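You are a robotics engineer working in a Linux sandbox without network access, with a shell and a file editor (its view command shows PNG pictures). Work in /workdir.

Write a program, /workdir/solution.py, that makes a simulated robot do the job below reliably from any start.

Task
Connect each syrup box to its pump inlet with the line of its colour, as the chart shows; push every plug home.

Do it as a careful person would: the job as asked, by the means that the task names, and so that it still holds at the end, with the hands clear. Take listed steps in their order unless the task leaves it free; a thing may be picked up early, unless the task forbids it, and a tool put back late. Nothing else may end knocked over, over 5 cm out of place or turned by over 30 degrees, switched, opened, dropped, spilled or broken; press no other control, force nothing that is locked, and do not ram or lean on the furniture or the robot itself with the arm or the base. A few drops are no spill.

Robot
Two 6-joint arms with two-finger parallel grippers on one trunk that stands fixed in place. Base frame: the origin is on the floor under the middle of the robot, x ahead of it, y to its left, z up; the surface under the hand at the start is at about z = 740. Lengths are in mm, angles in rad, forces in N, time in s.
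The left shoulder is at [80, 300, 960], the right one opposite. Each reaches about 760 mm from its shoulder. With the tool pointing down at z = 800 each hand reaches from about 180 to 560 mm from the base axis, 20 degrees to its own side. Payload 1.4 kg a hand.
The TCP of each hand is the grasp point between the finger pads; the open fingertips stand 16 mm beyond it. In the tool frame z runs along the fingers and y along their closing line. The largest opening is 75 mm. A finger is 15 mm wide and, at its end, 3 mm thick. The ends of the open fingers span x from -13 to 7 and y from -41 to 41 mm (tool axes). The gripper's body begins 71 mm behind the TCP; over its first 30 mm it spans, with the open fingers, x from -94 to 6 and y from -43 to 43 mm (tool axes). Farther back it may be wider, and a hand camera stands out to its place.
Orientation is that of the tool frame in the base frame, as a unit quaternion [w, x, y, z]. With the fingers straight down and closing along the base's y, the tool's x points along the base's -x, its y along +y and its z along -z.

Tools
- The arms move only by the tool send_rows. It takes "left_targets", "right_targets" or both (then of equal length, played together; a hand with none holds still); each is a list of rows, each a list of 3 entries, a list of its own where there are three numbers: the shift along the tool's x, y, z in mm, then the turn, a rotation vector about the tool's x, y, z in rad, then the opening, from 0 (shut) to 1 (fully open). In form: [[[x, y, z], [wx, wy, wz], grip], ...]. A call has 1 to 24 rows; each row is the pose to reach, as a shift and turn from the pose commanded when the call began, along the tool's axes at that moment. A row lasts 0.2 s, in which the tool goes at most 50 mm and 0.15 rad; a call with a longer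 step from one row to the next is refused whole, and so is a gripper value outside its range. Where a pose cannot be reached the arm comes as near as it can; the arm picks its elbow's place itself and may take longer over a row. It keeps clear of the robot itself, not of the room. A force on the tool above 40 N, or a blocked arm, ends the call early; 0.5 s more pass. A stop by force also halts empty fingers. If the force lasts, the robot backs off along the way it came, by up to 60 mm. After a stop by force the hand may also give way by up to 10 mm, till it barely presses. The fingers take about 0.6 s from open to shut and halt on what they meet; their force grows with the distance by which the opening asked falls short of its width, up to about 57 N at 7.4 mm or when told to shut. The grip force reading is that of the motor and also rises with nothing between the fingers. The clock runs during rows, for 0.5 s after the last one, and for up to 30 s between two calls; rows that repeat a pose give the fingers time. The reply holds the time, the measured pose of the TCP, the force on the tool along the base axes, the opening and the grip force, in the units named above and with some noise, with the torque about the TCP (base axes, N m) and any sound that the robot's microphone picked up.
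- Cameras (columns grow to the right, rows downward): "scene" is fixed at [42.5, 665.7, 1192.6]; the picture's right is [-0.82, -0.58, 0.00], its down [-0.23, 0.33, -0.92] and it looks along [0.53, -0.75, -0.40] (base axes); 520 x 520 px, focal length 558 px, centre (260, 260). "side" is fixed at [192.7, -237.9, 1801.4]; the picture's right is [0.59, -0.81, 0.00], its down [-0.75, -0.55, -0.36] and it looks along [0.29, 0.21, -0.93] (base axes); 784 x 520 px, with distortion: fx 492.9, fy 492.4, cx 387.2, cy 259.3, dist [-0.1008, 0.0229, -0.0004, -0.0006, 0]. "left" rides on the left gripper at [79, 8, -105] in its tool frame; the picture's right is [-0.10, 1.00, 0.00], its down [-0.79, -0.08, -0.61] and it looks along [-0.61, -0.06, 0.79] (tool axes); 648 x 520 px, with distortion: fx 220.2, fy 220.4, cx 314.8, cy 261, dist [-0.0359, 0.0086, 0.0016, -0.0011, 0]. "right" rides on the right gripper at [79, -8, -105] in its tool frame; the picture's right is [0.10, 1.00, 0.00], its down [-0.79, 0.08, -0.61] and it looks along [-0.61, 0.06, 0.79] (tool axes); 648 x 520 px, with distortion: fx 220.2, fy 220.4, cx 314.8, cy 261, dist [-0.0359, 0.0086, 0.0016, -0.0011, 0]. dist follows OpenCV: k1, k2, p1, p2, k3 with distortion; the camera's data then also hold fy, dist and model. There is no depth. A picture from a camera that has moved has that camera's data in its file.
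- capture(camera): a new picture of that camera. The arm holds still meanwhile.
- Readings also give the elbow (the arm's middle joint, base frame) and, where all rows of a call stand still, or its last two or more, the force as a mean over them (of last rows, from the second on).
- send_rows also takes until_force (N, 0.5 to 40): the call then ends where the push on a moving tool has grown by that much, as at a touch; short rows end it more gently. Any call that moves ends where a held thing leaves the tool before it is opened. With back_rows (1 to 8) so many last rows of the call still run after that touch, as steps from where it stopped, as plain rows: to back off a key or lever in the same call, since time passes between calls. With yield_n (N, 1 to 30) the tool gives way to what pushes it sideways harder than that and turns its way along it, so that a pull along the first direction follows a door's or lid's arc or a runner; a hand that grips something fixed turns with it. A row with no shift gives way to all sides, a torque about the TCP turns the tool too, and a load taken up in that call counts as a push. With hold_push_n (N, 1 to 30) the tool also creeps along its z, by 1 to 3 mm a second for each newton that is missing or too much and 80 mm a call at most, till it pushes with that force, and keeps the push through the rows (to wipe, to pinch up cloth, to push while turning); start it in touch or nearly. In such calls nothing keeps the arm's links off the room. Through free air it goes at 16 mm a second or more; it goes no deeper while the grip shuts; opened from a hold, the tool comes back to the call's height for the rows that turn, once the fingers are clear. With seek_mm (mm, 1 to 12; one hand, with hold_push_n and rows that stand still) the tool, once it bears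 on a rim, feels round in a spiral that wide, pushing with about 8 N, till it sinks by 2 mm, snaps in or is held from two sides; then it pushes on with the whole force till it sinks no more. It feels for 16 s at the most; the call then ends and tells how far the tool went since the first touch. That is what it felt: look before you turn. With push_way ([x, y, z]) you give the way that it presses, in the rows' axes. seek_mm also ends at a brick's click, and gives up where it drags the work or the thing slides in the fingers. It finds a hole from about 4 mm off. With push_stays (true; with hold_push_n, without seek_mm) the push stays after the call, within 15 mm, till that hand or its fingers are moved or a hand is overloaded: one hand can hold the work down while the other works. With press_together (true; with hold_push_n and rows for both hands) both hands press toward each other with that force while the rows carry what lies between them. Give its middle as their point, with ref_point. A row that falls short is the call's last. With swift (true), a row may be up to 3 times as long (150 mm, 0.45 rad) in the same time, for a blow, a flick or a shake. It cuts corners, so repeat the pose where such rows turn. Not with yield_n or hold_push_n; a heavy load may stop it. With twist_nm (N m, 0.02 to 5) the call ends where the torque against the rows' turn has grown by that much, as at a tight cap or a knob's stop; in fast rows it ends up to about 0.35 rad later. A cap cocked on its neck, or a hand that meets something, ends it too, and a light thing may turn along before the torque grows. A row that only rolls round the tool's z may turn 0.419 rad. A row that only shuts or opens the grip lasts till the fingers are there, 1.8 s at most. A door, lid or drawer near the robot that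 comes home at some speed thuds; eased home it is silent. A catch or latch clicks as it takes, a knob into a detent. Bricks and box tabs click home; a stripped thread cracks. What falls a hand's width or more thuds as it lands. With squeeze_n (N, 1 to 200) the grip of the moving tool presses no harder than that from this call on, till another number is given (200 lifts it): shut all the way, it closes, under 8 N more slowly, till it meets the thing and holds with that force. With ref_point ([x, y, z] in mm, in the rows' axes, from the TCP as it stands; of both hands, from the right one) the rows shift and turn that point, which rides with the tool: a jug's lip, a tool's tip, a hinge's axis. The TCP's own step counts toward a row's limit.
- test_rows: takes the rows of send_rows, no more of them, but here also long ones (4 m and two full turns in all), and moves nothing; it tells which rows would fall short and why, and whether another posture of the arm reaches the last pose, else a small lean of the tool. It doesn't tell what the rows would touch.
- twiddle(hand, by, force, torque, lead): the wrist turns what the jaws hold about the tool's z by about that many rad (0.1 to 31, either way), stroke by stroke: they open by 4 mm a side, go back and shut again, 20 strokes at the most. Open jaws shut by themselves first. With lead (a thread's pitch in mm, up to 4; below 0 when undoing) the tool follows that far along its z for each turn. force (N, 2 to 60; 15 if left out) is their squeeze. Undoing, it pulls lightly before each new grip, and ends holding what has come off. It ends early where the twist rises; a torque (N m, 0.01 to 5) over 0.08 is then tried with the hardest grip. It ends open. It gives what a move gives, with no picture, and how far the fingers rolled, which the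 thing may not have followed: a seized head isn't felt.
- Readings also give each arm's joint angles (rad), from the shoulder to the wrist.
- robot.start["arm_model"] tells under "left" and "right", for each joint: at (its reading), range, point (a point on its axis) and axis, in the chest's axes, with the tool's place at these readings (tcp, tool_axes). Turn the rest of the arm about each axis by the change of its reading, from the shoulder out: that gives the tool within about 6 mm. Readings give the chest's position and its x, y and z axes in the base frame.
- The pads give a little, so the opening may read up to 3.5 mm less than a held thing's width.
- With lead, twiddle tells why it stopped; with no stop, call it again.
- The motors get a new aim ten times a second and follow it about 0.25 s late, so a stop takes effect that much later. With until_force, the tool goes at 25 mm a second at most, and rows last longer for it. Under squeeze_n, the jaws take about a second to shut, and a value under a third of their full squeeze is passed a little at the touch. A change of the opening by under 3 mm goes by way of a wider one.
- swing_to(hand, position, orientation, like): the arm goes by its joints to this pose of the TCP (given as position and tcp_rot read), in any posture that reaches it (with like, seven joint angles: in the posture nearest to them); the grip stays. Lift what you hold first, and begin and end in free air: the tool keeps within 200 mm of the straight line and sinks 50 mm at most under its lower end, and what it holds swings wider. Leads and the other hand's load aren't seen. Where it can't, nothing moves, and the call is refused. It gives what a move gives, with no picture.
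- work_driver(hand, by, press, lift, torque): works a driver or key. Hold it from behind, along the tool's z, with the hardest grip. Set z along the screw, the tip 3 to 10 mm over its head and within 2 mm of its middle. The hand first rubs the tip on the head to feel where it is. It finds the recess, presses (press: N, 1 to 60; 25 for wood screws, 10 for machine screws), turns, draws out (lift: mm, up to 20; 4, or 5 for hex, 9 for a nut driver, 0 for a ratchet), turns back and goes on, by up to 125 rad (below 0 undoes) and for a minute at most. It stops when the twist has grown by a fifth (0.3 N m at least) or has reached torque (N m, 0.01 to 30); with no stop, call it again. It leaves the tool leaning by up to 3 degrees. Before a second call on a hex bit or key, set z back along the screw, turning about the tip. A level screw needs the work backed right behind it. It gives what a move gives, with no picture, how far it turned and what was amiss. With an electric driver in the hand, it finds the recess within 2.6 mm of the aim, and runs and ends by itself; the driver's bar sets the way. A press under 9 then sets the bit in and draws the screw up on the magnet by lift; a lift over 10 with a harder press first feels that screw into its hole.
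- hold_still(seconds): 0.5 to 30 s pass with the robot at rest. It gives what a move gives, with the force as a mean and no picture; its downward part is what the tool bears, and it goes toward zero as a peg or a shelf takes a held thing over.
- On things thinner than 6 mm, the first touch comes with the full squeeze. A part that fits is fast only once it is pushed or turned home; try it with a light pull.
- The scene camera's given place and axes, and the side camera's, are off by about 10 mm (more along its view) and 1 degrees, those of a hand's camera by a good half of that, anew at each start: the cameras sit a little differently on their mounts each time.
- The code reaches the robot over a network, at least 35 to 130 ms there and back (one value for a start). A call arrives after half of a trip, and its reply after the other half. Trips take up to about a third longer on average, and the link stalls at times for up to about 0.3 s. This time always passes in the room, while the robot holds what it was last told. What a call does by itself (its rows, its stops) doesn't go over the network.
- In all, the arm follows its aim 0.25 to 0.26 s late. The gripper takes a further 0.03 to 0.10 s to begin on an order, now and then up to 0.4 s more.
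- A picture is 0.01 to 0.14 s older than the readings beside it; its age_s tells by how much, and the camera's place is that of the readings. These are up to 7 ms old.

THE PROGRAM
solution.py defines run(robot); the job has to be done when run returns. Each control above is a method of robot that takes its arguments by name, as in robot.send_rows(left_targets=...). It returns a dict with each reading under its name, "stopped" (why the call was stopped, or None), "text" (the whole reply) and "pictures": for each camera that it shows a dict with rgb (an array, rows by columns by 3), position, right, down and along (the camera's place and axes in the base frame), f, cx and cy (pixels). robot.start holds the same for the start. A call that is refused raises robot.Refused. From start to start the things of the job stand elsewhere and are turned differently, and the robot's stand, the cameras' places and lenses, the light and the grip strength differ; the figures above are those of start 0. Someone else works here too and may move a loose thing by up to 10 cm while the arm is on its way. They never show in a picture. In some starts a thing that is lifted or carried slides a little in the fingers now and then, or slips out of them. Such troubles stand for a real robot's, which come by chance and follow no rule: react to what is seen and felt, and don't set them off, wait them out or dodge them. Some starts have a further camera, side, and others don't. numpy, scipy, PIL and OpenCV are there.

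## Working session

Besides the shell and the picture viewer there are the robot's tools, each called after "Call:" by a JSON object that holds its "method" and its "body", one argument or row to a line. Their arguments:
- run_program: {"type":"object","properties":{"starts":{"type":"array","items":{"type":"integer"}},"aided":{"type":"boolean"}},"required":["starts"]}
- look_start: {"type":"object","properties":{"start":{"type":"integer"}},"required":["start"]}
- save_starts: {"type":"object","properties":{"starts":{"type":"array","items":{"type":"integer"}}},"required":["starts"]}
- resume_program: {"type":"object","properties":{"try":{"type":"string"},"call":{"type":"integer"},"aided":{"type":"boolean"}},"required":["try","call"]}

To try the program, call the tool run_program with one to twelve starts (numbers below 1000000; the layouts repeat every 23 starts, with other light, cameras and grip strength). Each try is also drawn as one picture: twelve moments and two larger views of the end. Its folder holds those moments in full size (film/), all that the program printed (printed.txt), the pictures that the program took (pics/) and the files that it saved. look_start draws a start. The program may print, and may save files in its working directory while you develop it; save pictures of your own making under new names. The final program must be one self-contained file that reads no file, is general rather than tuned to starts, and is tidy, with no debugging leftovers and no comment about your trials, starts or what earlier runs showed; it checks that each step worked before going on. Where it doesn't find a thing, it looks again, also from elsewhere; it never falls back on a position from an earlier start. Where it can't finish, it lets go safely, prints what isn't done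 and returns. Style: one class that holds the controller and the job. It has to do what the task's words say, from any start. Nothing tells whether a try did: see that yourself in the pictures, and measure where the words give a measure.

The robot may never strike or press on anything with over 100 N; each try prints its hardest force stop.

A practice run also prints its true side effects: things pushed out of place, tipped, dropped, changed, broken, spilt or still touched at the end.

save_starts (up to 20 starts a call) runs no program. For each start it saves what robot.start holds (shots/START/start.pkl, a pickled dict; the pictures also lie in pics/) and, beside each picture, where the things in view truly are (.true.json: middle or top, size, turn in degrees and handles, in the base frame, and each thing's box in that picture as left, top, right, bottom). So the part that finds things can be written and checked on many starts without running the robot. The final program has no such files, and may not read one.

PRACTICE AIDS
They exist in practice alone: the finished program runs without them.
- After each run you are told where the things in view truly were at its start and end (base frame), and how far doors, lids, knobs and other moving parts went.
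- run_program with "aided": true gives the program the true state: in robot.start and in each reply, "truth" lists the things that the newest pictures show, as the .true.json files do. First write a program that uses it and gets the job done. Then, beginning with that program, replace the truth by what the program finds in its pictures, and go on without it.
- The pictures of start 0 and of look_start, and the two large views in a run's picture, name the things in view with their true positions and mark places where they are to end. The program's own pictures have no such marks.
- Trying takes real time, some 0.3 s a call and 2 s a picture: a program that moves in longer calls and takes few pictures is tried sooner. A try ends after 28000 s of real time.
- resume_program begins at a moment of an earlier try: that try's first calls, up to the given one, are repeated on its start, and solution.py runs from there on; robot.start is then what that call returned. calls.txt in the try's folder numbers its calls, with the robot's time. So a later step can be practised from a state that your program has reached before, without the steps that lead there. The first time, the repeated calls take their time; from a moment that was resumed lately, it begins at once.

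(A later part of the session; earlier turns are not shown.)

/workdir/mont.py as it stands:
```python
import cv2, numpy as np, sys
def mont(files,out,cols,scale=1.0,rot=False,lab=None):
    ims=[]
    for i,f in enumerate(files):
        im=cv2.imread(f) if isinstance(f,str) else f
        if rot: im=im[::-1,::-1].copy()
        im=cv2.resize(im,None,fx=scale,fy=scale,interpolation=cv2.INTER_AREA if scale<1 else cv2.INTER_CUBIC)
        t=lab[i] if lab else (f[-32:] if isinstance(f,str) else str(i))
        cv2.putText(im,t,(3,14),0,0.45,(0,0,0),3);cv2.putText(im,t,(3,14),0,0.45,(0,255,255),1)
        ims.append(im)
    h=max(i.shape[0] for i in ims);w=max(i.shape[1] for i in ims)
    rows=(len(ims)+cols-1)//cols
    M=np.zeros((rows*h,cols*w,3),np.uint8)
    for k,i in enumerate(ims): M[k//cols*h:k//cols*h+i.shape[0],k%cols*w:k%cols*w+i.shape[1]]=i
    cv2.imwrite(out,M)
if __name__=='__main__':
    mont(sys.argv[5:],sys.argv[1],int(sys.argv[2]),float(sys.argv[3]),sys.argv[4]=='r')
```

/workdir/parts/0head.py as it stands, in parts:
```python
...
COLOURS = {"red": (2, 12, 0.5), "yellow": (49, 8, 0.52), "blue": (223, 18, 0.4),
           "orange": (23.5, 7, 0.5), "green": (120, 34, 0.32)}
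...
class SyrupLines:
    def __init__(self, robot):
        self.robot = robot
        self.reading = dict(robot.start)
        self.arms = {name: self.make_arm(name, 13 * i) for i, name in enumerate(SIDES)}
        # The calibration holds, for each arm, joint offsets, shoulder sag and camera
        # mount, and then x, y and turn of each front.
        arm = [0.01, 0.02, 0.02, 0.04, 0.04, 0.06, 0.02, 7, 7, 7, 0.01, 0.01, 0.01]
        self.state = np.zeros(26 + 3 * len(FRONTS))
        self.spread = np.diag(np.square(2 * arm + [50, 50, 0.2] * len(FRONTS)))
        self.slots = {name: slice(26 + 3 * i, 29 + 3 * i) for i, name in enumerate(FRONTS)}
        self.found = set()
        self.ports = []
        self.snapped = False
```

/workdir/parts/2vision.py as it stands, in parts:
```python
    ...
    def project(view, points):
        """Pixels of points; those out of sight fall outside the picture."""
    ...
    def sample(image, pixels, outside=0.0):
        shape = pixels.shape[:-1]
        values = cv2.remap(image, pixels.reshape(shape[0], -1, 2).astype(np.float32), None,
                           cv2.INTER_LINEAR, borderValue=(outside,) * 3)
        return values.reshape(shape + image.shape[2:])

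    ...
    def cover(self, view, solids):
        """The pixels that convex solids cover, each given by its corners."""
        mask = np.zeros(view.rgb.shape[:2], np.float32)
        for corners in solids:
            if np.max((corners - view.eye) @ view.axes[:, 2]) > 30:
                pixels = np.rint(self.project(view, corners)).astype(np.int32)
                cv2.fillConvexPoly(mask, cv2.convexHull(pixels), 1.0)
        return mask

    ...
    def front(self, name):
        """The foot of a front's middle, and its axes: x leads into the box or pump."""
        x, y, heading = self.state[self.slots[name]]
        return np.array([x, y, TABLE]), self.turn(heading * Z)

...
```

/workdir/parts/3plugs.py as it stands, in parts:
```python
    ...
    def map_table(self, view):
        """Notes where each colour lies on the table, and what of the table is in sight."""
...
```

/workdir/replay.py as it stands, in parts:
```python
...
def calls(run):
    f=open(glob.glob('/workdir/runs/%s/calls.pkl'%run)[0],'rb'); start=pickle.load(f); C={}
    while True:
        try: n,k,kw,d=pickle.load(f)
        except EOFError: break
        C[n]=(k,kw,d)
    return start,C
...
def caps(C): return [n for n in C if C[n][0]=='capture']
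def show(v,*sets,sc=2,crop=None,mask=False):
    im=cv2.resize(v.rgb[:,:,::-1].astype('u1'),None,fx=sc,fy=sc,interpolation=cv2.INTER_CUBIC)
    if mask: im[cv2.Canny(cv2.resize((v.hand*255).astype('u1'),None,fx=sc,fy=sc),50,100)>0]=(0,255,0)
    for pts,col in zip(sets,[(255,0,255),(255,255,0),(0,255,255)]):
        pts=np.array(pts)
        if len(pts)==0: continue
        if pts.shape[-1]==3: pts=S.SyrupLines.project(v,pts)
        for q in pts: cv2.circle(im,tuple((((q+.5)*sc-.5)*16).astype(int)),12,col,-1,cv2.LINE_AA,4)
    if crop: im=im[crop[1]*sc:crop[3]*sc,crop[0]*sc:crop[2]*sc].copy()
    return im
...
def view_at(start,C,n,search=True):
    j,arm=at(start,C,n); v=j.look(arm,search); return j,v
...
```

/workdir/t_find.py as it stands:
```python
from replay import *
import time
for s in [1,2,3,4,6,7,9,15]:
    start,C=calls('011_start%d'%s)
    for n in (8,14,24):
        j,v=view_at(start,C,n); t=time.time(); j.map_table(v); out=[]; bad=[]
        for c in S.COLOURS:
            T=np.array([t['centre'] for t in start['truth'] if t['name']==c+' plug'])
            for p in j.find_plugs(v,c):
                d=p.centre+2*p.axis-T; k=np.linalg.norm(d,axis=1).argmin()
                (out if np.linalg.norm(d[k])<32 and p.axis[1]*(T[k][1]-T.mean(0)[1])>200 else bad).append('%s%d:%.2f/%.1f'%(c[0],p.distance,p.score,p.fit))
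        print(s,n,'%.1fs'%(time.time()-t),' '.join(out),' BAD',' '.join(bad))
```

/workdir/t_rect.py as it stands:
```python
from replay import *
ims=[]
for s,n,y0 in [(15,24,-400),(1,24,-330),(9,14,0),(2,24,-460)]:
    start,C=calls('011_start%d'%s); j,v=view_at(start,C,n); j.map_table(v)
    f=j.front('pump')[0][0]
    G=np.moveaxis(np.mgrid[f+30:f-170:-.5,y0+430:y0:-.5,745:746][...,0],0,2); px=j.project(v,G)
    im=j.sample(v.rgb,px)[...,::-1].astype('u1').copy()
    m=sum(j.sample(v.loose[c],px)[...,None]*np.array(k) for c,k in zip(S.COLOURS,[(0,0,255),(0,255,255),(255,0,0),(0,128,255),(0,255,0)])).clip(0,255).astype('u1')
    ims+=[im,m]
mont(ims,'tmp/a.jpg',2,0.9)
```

View /workdir/tmp/a.jpg

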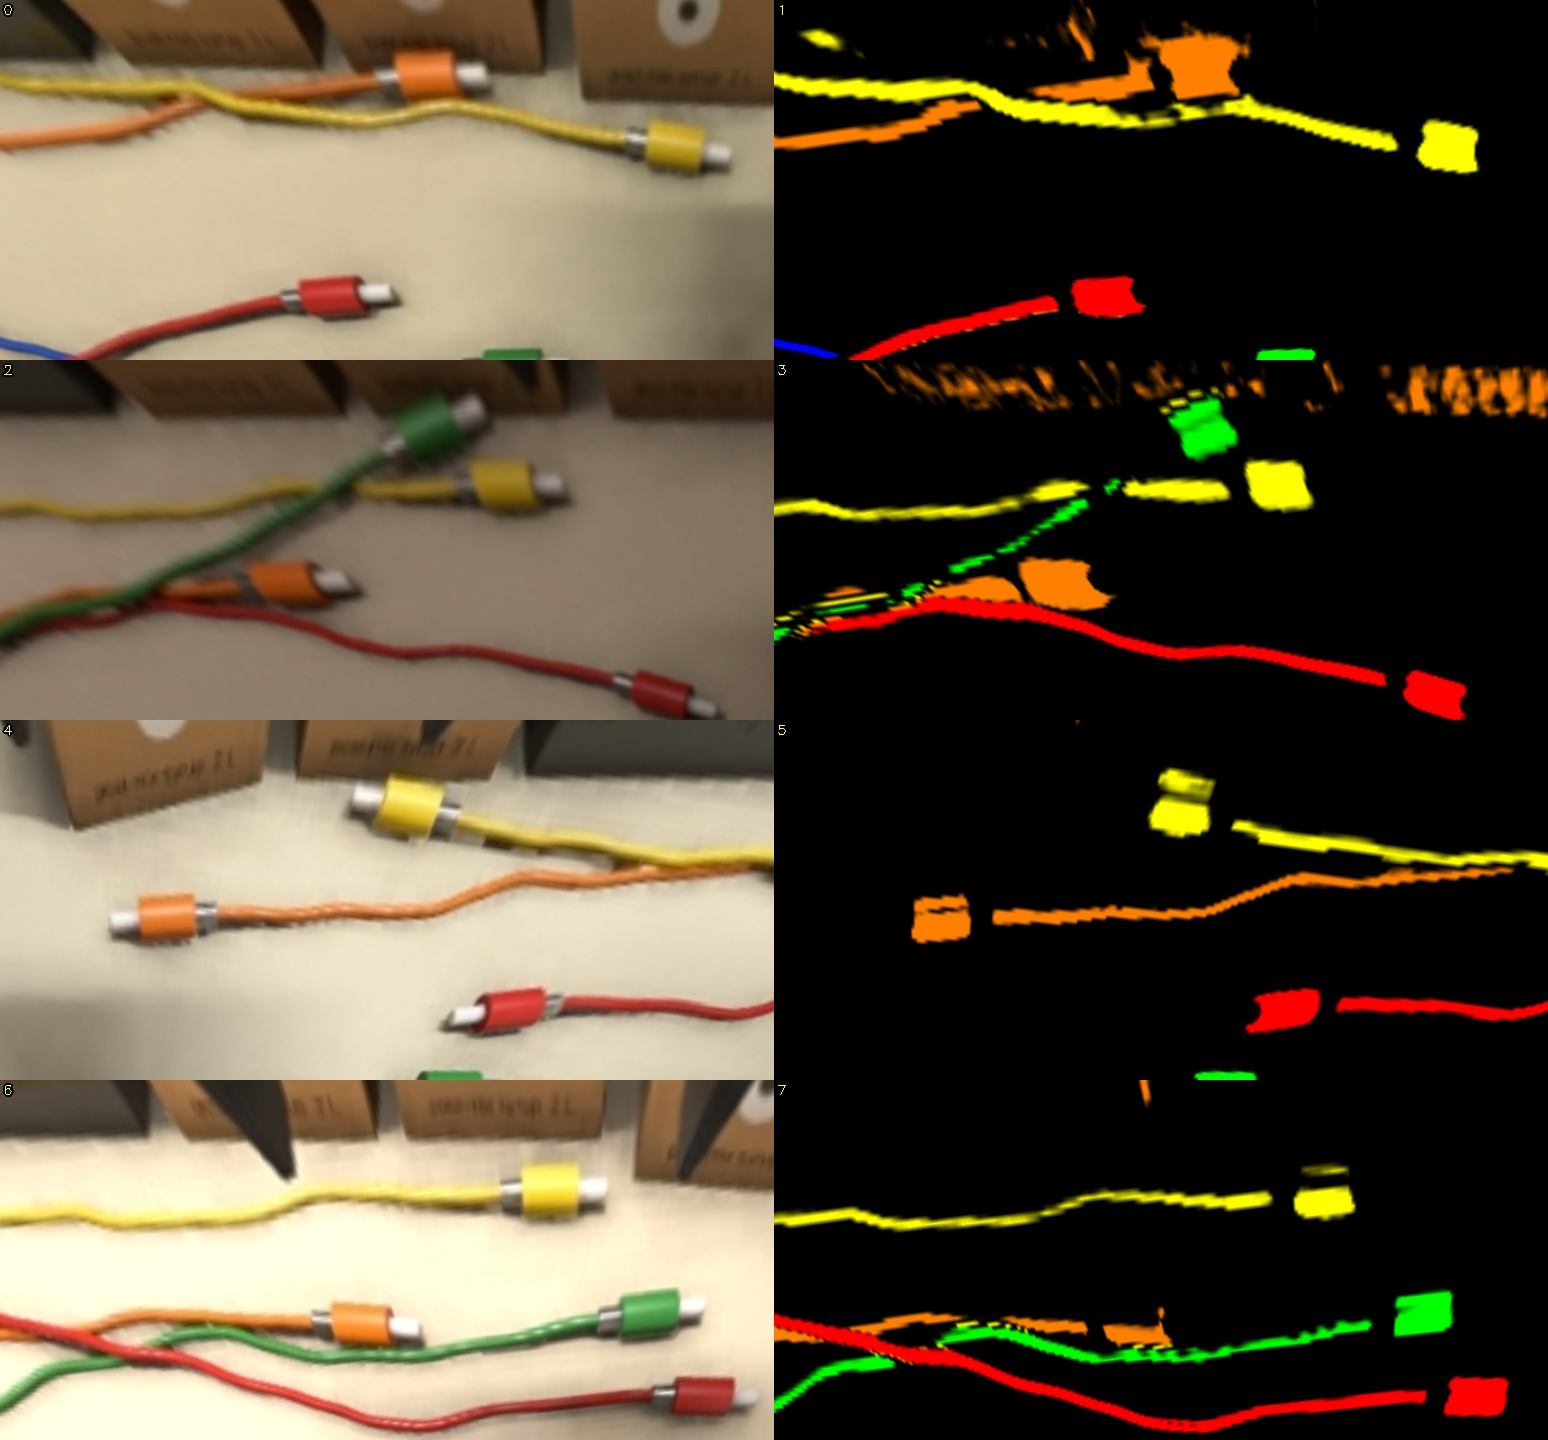

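```bash
cd /workdir && sed -i 's/mask = np.zeros(view.rgb.shape\[:2\], np.float32)/mask = np.zeros(view.size[::-1], np.float32)/' parts/2vision.py && sed -i "s/\[...,::-1\].astype('u1').copy()/[...,::-1].clip(0,255).astype('u1').copy()/; s/,2,0.9)/,2,0.6)/" t_rect.py && sed -i "s/v.rgb\[:,:,::-1\].astype('u1')/v.rgb[:,:,::-1].clip(0,255).astype('u1')/" replay.py && python3 t_find.py && python3 t_rect.py
```

```text
1 8 0.2s r721:0.87/0.8 r285:1.00/0.8 y320:1.00/0.8 b620:0.75/0.7 g657:0.77/0.7  BAD y316:0.53/0.2 y374:0.49/0.1 y453:0.47/0.3
1 14 0.3s r304:1.00/0.9 y362:1.00/0.7 y634:0.98/0.7 b281:1.00/0.8 o365:1.00/0.7 o517:0.99/0.7 g308:1.00/1.0 g617:0.93/0.9  BAD r490:0.61/0.3 r461:0.52/0.3 y593:0.58/0.3 y583:0.56/0.4 y437:0.47/0.4 y349:0.53/0.4 y527:0.51/0.2 o471:0.60/0.2
1 24 0.2s r295:1.00/0.6 y388:1.00/0.6 b315:1.00/0.7 o418:1.00/0.6 g427:0.94/0.6  BAD r426:0.46/0.3 y404:0.65/0.3 o441:0.56/0.3
2 8 0.1s r358:1.00/0.9 y357:1.00/0.7 b291:1.00/0.8 b812:0.49/0.7 o299:1.00/0.9 g322:1.00/0.8  BAD y372:0.56/0.3
2 14 0.3s r348:1.00/0.8 y374:1.00/0.8 b283:1.00/0.8 o334:1.00/0.8 g312:1.00/1.0  BAD r546:0.57/0.2 r496:0.47/0.2 r382:0.56/0.3 r422:0.54/0.2 y385:0.53/0.3 y718:0.49/0.3 y457:0.48/0.1 y544:0.46/0.3 y495:0.46/0.4 o453:0.46/0.2 o596:0.48/0.4 g586:0.47/0.1
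2 24 0.2s r591:0.84/0.4 r316:1.00/0.9 y700:0.97/0.7 y377:0.94/0.6 b275:1.00/0.9 o338:0.99/0.6 g336:1.00/0.8  BAD r554:0.56/0.1 r482:0.51/0.3 r406:0.55/0.3 r372:0.51/0.2 y657:0.51/0.5
3 8 0.1s r411:0.99/0.9 y409:0.99/0.8 b420:0.95/0.8 o369:1.00/0.8 g329:1.00/0.9  BAD y429:0.55/0.1
3 14 0.3s r391:1.00/0.9 y414:1.00/0.8 b387:1.00/0.8 o374:1.00/0.8 g333:1.00/0.9 g793:0.83/0.8  BAD r425:0.55/0.2 y434:0.52/0.2 y616:0.46/0.0 y530:0.46/0.1 y556:0.48/0.2 y531:0.47/0.3 y754:0.57/0.2 y504:0.55/0.1 g351:0.48/0.1
3 24 0.3s r365:1.00/0.7 r540:0.99/0.6 y387:1.00/0.7 y637:1.00/0.5 b355:1.00/0.8 b496:0.99/0.7 o343:0.96/0.6 o638:0.98/0.5 g396:1.00/0.6  BAD r509:0.55/0.4 y595:0.55/0.4 y381:0.54/0.3 y380:0.50/0.2 o602:0.54/0.3 g357:0.49/0.1 g363:0.48/0.2 g344:0.52/0.2
4 8 0.2s r345:1.00/0.8 r890:0.46/0.6 y355:1.00/0.6 b278:1.00/0.9 b798:0.47/0.6 o293:1.00/0.7 g287:1.00/0.8 g794:0.62/1.0  BAD 
4 14 0.1s r324:1.00/0.8 y347:1.00/0.7 b265:1.00/0.8 o304:1.00/0.7 g283:1.00/0.8  BAD y365:0.56/0.3
4 24 0.2s r313:1.00/1.0 y347:1.00/0.8 y618:0.99/0.7 b253:1.00/0.8 o306:1.00/0.8 g276:1.00/0.9  BAD y572:0.60/0.2 y332:0.56/0.3 y466:0.52/0.1
6 8 0.2s r308:1.00/0.8 r818:0.46/0.5 y318:1.00/0.8 b315:1.00/0.8 o283:1.00/0.8 o745:0.55/0.5 g249:0.99/0.8 g718:0.78/0.9  BAD y325:0.56/0.3
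6 14 0.1s r298:1.00/0.8 y335:1.00/0.7 b287:1.00/0.8 o297:0.99/0.8 g260:1.00/0.8  BAD y466:0.47/0.3 y332:0.51/0.2
6 24 0.1s r287:1.00/0.9 y328:1.00/0.6 o299:1.00/0.8 g268:1.00/0.9  BAD y332:0.54/0.2 y676:0.52/0.3 y640:0.48/0.2
7 8 0.1s r266:0.80/0.6 r681:0.60/0.6 b254:0.70/0.6 b731:0.48/0.6 o282:0.79/0.4 g614:0.74/0.7  BAD 
7 14 0.2s r302:1.00/0.8 y401:1.00/0.6 y538:1.00/0.6 b262:1.00/0.6 o327:0.90/0.7 g293:1.00/0.6  BAD y382:0.58/0.4 y491:0.48/0.3
7 24 0.1s r303:1.00/0.8 y399:1.00/0.6 b264:1.00/0.9 o333:1.00/0.8 g315:1.00/0.9  BAD y425:0.58/0.3 o446:0.51/0.3
9 8 0.2s r366:0.99/0.9 y389:1.00/0.8 b267:1.00/0.8 o301:1.00/0.9 g328:1.00/0.8 g853:0.61/1.0  BAD y518:0.49/0.4 y400:0.53/0.2
9 14 0.2s r351:1.00/0.8 y399:0.98/0.8 b274:1.00/0.8 o336:0.99/0.7 o705:0.96/0.4 g315:1.00/0.8  BAD y511:0.49/0.1 y490:0.47/0.2 y607:0.47/0.2 y576:0.47/0.2 y407:0.45/0.1
9 24 0.3s r385:1.00/0.7 r577:0.99/0.6 y342:1.00/0.7 y667:0.96/0.8 b268:1.00/0.7 o390:0.99/0.7 g299:1.00/0.9  BAD r536:0.54/0.2 y408:0.50/0.2 y363:0.51/0.3 y577:0.49/0.3 y618:0.56/0.2 y378:0.51/0.3 y333:0.53/0.2 o392:0.45/0.2
15 8 0.2s r612:0.84/0.7 y347:1.00/0.6 b601:0.68/0.7 o310:1.00/0.7 g698:0.78/0.7  BAD y472:0.69/0.4 y522:0.50/0.3 y362:0.62/0.3 y451:0.48/0.1 y540:0.48/0.1 y416:0.51/0.3 o312:0.54/0.1
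15 14 0.3s r291:1.00/0.6 y361:1.00/0.6 b330:1.00/0.8 o651:0.95/0.6 o353:0.99/0.7 g259:1.00/0.7  BAD y447:0.68/0.2 y566:0.55/0.2 y499:0.55/0.3 y443:0.54/0.1 y547:0.52/0.3 y505:0.56/0.3 y366:0.55/0.2 y414:0.57/0.4 y391:0.45/0.3
15 24 0.3s r331:1.00/0.8 y339:1.00/0.7 y686:0.99/0.5 b312:1.00/0.8 o384:0.91/0.5 g280:1.00/0.8  BAD y514:0.57/0.2 y562:0.62/0.2 y387:0.49/0.3 y450:0.50/0.2 y641:0.59/0.3 y346:0.56/0.3 y366:0.47/0.4 g420:0.56/0.2
```

```bash
cd /workdir && cat > parts/4chart.py <<'EOF'
    # ------------------------------------------------------------------- chart

    @staticmethod
    def glyph(ink):
        """A digit's ink, set upright and scaled by its moments, as a unit vector."""
        m = cv2.moments(ink)
        size = np.sqrt(m["mu02"] / m["m00"]) / 6
        slant = m["mu11"] / m["mu02"] * size
        warp = np.array([[size, slant, m["m10"] / m["m00"] - 14 * (size + slant)],
                         [0, size, m["m01"] / m["m00"] - 14 * size]])
        small = cv2.warpAffine(ink, warp, (29, 29), flags=cv2.INTER_LINEAR | cv2.WARP_INVERSE_MAP)
        small = cv2.GaussianBlur(small, (0, 0), 1.2) - cv2.GaussianBlur(small, (0, 0), 4)
        return small.ravel() / np.linalg.norm(small)

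    def read_chart(self, view):
        """Adds up how much the digit beside each colour's line looks like 1 to 5."""
        foot, axes = self.front("pump")
        sheet = np.moveaxis(np.mgrid[280:281, 250:-280:-1, 470:110:-1][:, 0], 0, 2).swapaxes(0, 1)
        pixels = self.project(view, foot + sheet @ axes.T)
        blocked = self.sample(view.blocked, pixels, 1.0) > 0.5
        light = self.sample(view.rgb.max(axis=2), pixels)
        ink = 1 - light / (cv2.morphologyEx(light, cv2.MORPH_CLOSE, np.ones((25, 25))) + 1)
        _, marks, boxes, middles = cv2.connectedComponentsWithStats(np.uint8((ink > 0.3) | blocked))
        digits = np.flatnonzero((boxes[:, 3] > 24) & (boxes[:, 3] < 50) & (boxes[:, 2] < 45))
        types = np.array([self.glyph(np.float32(cv2.putText(
            np.zeros((90, 90), np.uint8), digit, (20, 70), cv2.FONT_HERSHEY_SIMPLEX, 2, 255, 7)))
            for digit in "12345"])
        for row, colour in enumerate(COLOURS):
            _, parts, sizes, _ = cv2.connectedComponentsWithStats(
                np.uint8(self.sample(view.loose[colour], pixels) > 0.5))
            if len(digits) == 0 or len(sizes) < 2 or sizes[1:, 4].max() < 300:
                continue
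            spots = np.argwhere(parts == 1 + sizes[1:, 4].argmax())[:, ::-1]
            gaps = middles[digits] - spots[spots[:, 0] > spots[:, 0].max() - 20].mean(axis=0)
            for digit in digits[(np.abs(gaps[:, 1]) < 18) & (gaps[:, 0] > 15) & (gaps[:, 0] < 110)]:
                own = cv2.dilate(np.float32(marks == digit), np.ones((3, 3)))
                likeness = types @ self.glyph(np.float32(own * ink))
                self.chart[row] += likeness - likeness.mean()

    def inlets(self):
        """The index of each colour's inlet, or None while the chart is not read beyond doubt."""
        rows, best = linear_sum_assignment(-self.chart)
        totals = sorted(self.chart[rows, order].sum() for order in itertools.permutations(rows))
        return dict(zip(COLOURS, best)) if totals[-1] - totals[-2] > 0.25 else None

EOF
sed -i 's/        self.ports = \[\]/        self.chart = np.zeros((5, 5))\n        self.ports = []/' parts/0head.py
cat > t_chart.py <<'EOF'
from replay import *
import time
ims=[]
for s in [1,2,3,4,6,7,9,15]:
    start,C=calls('011_start%d'%s); o=[]; tot=0
    for n in caps(C)[2:]:
        j,v=view_at(start,C,n); j.map_table(v); j.read_chart(v); tot=tot+j.chart
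        o.append(''.join(str(r.argmax()+1) if r.any() else '-' for r in j.chart)+('*' if j.inlets() else ' '))
    print(s,*o,np.diff(np.sort(tot),axis=1)[:,-1])
print(j.chart)
EOF
python3 t_chart.py
```

```text
1 34225* -----  --224  -----  -----  -41--  ----4  34124  -----  -----  [0.25 1.02 0.01 1.34 0.83]
2 --225  -----  34225* -----  -----  --1-4  -----  ---25  -----  -----  [0.09 0.28 0.   1.31 0.74]
3 -----  ----5  341--  -----  -----  ---2-  -----  -----  ---2-  -----  [0.15 0.4  0.   0.88 0.15]
4 -----  --225  -----  -----  -----  34225* -----  -----  --22-  -----  [0.16 0.41 0.19 1.31 0.56]
6 34125* ----5  34225* -----  -----  --125  -----  -4125  -----  -----  [0.25 0.96 0.05 1.72 1.6 ]
7 -----  -----  31125* -----  -----  -4125  -----  --225  -----  -----  [0.15 0.57 0.08 1.32 0.89]
9 -----  ----5  -----  -----  -----  ---2-  -----  -----  ---2-  -----  [0.   0.   0.   0.81 0.24]
15 -4225  -----  --225  -----  -----  -----  -----  34125* -----  -----  [0.13 0.65 0.01 1.34 0.86]
[[0. 0. 0. 0. 0.]
 [0. 0. 0. 0. 0.]
 [0. 0. 0. 0. 0.]
 [0. 0. 0. 0. 0.]
 [0. 0. 0. 0. 0.]]
```

```bash
cd /workdir && ls && cat parts/0head.py parts/1motion.py
```

```text
__pycache__
base.py
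cam.py
dev.py
e1.py
e2.py
e3.py
e4.py
e5.py
e6.py
e7.py
e8.py
kin.py
mk.sh
mont.py
parts
pics
replay.py
runs
shots
solution.py
start0
t_chart.py
t_col.py
t_dim.py
t_find.py
t_fing.py
t_kin.py
t_mod.py
t_plug.py
t_rect.py
t_stiff.py
tmp
vis.py
"""Connects each syrup box to its pump inlet with the line of its colour.

Lengths are in mm, angles in rad. A pose is a pair (position, rotation matrix).
"Read" poses are those that the motors report; all others are corrected by a
calibration that the hand cameras keep up against the fronts of boxes and pump.
"""
import itertools
from types import SimpleNamespace as Record

import cv2
import numpy as np
from scipy.optimize import linear_sum_assignment
from scipy.spatial.transform import Rotation

DEG = np.pi / 180
X, Y, Z = np.eye(3)
SPOKES = np.array([(0, np.cos(a), np.sin(a)) for a in np.arange(24) * 15 * DEG])
SIDES = {"left": 1, "right": -1}
JOINTS = [0, 1, 3, 4, 5, 6]
JOINT_STIFFNESS = np.array([80e3, 80e3, 80e3, 10e3, 10e3, 10e3])  # N mm / rad
# How far a joint's aim leads it when it runs down and up; refined while working.
FRICTION_LEAD = np.array([[-6, -22, -18, -17, -16, -15], [6, 18, 12, 16, 16, 15]]) / 1000

# Hue, its tolerance and the least saturation of each line and label.
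COLOURS = {"red": (2, 12, 0.5), "yellow": (49, 8, 0.52), "blue": (223, 18, 0.4),
           "orange": (23.5, 7, 0.5), "green": (120, 34, 0.32)}
TABLE_COLOUR = np.array([200, 185, 160])
FRONTS = [*COLOURS, "pump"]

TABLE = 740.0
SOCKET_HEIGHT = 45.0
INLET_PITCH = 46.0
SIZES = {name: np.array([150, 250, 120] if name == "pump" else [150, 110, 135]) for name in FRONTS}
GRID_STEP = 2
GRID = np.moveaxis(np.mgrid[170:690:GRID_STEP, -720:720:GRID_STEP, TABLE:TABLE + 1][..., 0], 0, 2)

# A plug, measured along its axis from the middle of its coloured barrel.
BARREL_RADIUS = 9.0
BARREL_END = 15.0
NOZZLE_END = 31.0
FERRULE_END = -27.0
LINE_LENGTH = 550.0

# The hand leans back by TILT to keep its body off the boxes; TIP is then its lowest point.
TILT = 40 * DEG
TIP = np.array([5.7, 0.0, 16.0])


class SyrupLines:
    def __init__(self, robot):
        self.robot = robot
        self.reading = dict(robot.start)
        self.arms = {name: self.make_arm(name, 13 * i) for i, name in enumerate(SIDES)}
        # The calibration holds, for each arm, joint offsets, shoulder sag and camera
        # mount, and then x, y and turn of each front.
        arm = [0.01, 0.02, 0.02, 0.04, 0.04, 0.06, 0.02, 7, 7, 7, 0.01, 0.01, 0.01]
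        self.state = np.zeros(26 + 3 * len(FRONTS))
        self.spread = np.diag(np.square(2 * arm + [50, 50, 0.2] * len(FRONTS)))
        self.slots = {name: slice(26 + 3 * i, 29 + 3 * i) for i, name in enumerate(FRONTS)}
        self.found = set()
        self.chart = np.zeros((5, 5))
        self.ports = []
        self.snapped = False

    # ---------------------------------------------------------------- geometry

    @staticmethod
    def turn(vector):
        return cv2.Rodrigues(np.asarray(vector, float))[0]

    @staticmethod
    def turn_of(matrix):
        return Rotation.from_matrix(matrix).as_rotvec()

    @staticmethod
    def unit(vectors):
        return vectors / (np.linalg.norm(vectors, axis=-1, keepdims=True) + 1e-12)

    @staticmethod
    def level(heading):
        return np.array([np.cos(heading), np.sin(heading), 0.0])

    @staticmethod
    def heading_of(axis):
        return np.arctan2(axis[1], axis[0])

    def attitude(self, heading, tilt, lean=0.0):
        """Tool axes: fingers down, camera looking along heading, leaning back and aside."""
        return (self.turn(heading * Z) @ self.turn(lean * X) @ self.turn(-tilt * Y)
                @ np.diag([-1.0, 1.0, -1.0]))

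    def make_arm(self, name, first):
        start = self.robot.start
        model = start["arm_model"][name]
        chest, axes = np.array(start["chest position"]), np.array(start["chest axes"])
        tool = Rotation.from_matrix((np.array(model["tool_axes"]) @ axes).T).as_matrix()
        picture = start["pictures"][name]
        upright = np.c_[picture["right"], picture["down"], picture["along"]] * [-1, -1, 1]
        arm = Record(
            name=name, side=SIDES[name], slot=slice(first, first + 13),
            zero=np.array(model["at"])[JOINTS], limits=np.array(model["range"])[JOINTS].T,
            points=chest + np.array(model["point"])[JOINTS] @ axes,
            axes=self.unit(np.array(model["axis"])[JOINTS] @ axes),
            tool=(chest + np.array(model["tcp"]) @ axes, tool),
            lead=FRICTION_LEAD.copy(), slack=np.zeros(6), held=None, gains=None,
            opening=min(start[name + "_opening"], 75.0))
        arm.camera = ((picture["position"] - arm.tool[0]) @ tool,
                      Rotation.from_matrix(tool.T @ upright).as_matrix())
        arm.joints = self.inverse(arm, self.read_pose(arm), arm.zero)[0]
        arm.aim = arm.joints.copy()
        return arm

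    def forward(self, arm, joints):
        """The tool's position and axes, and a point on and the direction of each joint axis."""
        turn, shift, points, axes = np.eye(3), np.zeros(3), [], []
        for point, axis, angle in zip(arm.points, arm.axes, joints - arm.zero):
            points.append(turn @ point + shift)
            axes.append(turn @ axis)
            turn = turn @ self.turn(axis * angle)
            shift = points[-1] - turn @ point
        return turn @ arm.tool[0] + shift, turn @ arm.tool[1], np.array(points), np.array(axes)

    def inverse(self, arm, pose, joints=(0, 0.9, 1.6, 0.3, 1.57, 0)):
        """Joint angles for a pose, without regard to their ends, and whether they reach it."""
        joints = np.array(joints, float)
        for _ in range(30):
            position, turn, points, axes = self.forward(arm, joints)
            error = np.r_[(pose[0] - position) / 200, self.turn_of(pose[1] @ turn.T)]
            if error @ error < 1e-9:
                return joints, True
            rates = np.c_[np.cross(axes, position - points) / 200, axes]
            step = np.linalg.solve(rates @ rates.T + 1e-3 * np.eye(6), rates @ error)
            joints += step * min(1.0, 0.5 / np.abs(step).max())
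        return joints, False

    def read_pose(self, arm):
        w, x, y, z = self.reading[arm.name + "_tcp_rot"]
        return (np.array(self.reading[arm.name + "_position"], float),
                Rotation.from_quat([x, y, z, w]).as_matrix())

    def reach_of(self, arm, joints):
        """How far out the wrist is, from about -1 to 1: the shoulder sags with it."""
        points = self.forward(arm, joints)[2]
        return np.linalg.norm((points[3] - points[1])[:2]) / 200 - 1.5

    def offsets(self, arm, joints):
        """True joint angles less read ones."""
        own = self.state[arm.slot]
        return own[:6] + arm.slack + np.eye(6)[1] * own[6] * self.reach_of(arm, joints)

    def pose(self, arm):
        return self.forward(arm, arm.joints + self.offsets(arm, arm.joints))[:2]

    def joints_for(self, arm, pose, margin=0.0):
        """The joint readings at which the tool has this pose, or None if there are none."""
        joints, reached = self.inverse(arm, pose)
        joints -= self.offsets(arm, joints)
        low, high = arm.limits
        stretched = joints[2] < 0.35 + 2 * margin
        if not reached or stretched or min(*(joints - low), *(high - joints)) < 0.035 + margin:
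            return None
        return joints

    # ------------------------------------------------------------------ motion

    def note(self, reply):
        self.reading.update(reply)
        self.snapped |= "snap" in str(reply.get("heard"))
        for arm in self.arms.values():
            joints = np.array(self.reading[arm.name + "_joint angles"])[JOINTS]
            arm.joints = self.inverse(arm, self.read_pose(arm), joints)[0]

    def send(self, arm, aims, **options):
        """Plays joint aims as rows, one each; False if the robot stopped on the way."""
        aims = np.clip(aims, arm.limits[0] + 0.004, arm.limits[1] - 0.004)
        for first in range(0, len(aims), 24):
            origin, axes = self.forward(arm, arm.aim)[:2]
            rows = []
            for aim in aims[first:first + 24]:
                position, turn = self.forward(arm, aim)[:2]
                rows.append([((position - origin) @ axes).tolist(),
                             self.turn_of(axes.T @ turn).tolist(), arm.opening / 75])
            self.note(self.robot.send_rows(**{arm.name + "_targets": rows}, **options))
            arm.aim = aim
            if self.reading["stopped"]:
                self.rest(arm)
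                return False
        return True

    def rest(self, arm):
        """Commands the pose where the arm is, so that the commanded pose is known."""
        arm.aim = arm.joints.copy()
        try:
            self.note(self.robot.swing_to(
                hand=arm.name, position=self.reading[arm.name + "_position"],
                orientation=self.reading[arm.name + "_tcp_rot"],
                like=self.reading[arm.name + "_joint angles"]))
        except self.robot.Refused:
            pass

    def steps(self, arm, start, goal, pace):
        """Joint aims from start to goal that move the tool by at most pace each."""
        probes = [self.forward(arm, joints) for joints in np.linspace(start, goal, 7)]
        count = max(max(np.linalg.norm(b[0] - a[0]) / pace,
                        np.linalg.norm(self.turn_of(a[1].T @ b[1])) / min(0.13, pace / 120))
                    for a, b in zip(probes, probes[1:]))
        return list(np.linspace(start, goal, int(6 * count) + 2)[1:])

    def led(self, arm, joints, change):
        """The aim at which joints that run in the sense of change come to rest there."""
        return joints + np.where(change > 0, arm.lead[1], arm.lead[0])

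    def learn_friction(self, arm, goal, change, gain):
        for j in np.flatnonzero(np.abs(change) > 0.012):
            arm.lead[int(change[j] > 0), j] += gain * np.clip(goal[j] - arm.joints[j], -0.02, 0.02)
        arm.lead = np.clip(arm.lead, FRICTION_LEAD - 0.03, FRICTION_LEAD + 0.03)

    def drive(self, arm, way, pace=35.0, learn=True):
        """Goes through joint readings, leading each joint by what its friction holds back."""
        aims = [arm.aim]
        for previous, goal in zip([arm.joints, *way], way):
            change = goal - previous
            aim = np.where(np.abs(change) > 0.001, self.led(arm, goal, change), aims[-1])
            aims += self.steps(arm, aims[-1], aim, pace)
        easing = [aims[-1] + share * (aims[-2] - aims[-1]) for share in (0.4, 0.12, 0, 0)]
        if not self.send(arm, aims[1:-1] + easing):
            return False
        if learn:
            self.learn_friction(arm, goal, change, 0.5)
        return True

    def move(self, arm, *poses, pace=35.0, learn=True):
        """Goes through poses; False if one is out of reach or the arm was stopped."""
        way = [self.joints_for(arm, pose) for pose in poses]
        return all(joints is not None for joints in way) and self.drive(arm, way, pace, learn)

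    def run_up(self, arm, pose, point, way):
        """A joint motion that brings a point of the tool straight in and turns every joint."""
        goal, changes = self.inverse(arm, pose)[0], []
        for yaw, pitch in itertools.product((-0.03, 0, 0.03), repeat=2):
            turn = self.turn(yaw * Z) @ pose[1] @ self.turn(pitch * Y)
            start = pose[0] + (pose[1] - turn) @ point - 9 * way
            changes.append(goal - self.inverse(arm, (start, turn), goal)[0])
        return max(changes, key=lambda change: np.abs(change[:5]).min())

    def land(self, arm, pose, run_up, gain):
        """Backs off and runs up to a pose: joints that start from rest would stick or jump."""
        goal = self.joints_for(arm, pose)
        if goal is None:
            return False
        back, aim = self.led(arm, goal - run_up, -run_up), self.led(arm, goal, run_up)
        if not self.send(arm, [*self.steps(arm, arm.aim, back, 15), back,
                               *np.linspace(aim - run_up, aim, 5), aim]):
            return False
        self.learn_friction(arm, goal, np.sign(run_up), gain)
        return True

    def press(self, arm, pose, point, force):
        """Aims so far past a pose that the soft joints there bear a force at a tool's point."""
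        goal = self.joints_for(arm, pose)
        if goal is None:
            return False
        ahead = self.inverse(arm, (pose[0] + 2 * self.unit(force), pose[1]), goal)[0]
        change = ahead - self.offsets(arm, goal) - goal
        position, turn, pivots, hinges = self.forward(arm, ahead)
        give = np.cross(hinges, position + turn @ point - pivots) @ force / JOINT_STIFFNESS
        aim = np.where(np.abs(change) > 0.001, self.led(arm, goal, change), goal) + give
        return self.send(arm, self.steps(arm, arm.aim, aim, 25))

    def relax(self, arm):
        return self.send(arm, self.steps(arm, arm.aim, arm.joints + arm.lead.mean(axis=0), 40))

    def grip(self, arm, opening):
        """Sets the fingers' opening and gives the one that they reach."""
        arm.opening = opening
        self.send(arm, [arm.aim] * 2)
        return self.reading[arm.name + "_opening"]
```

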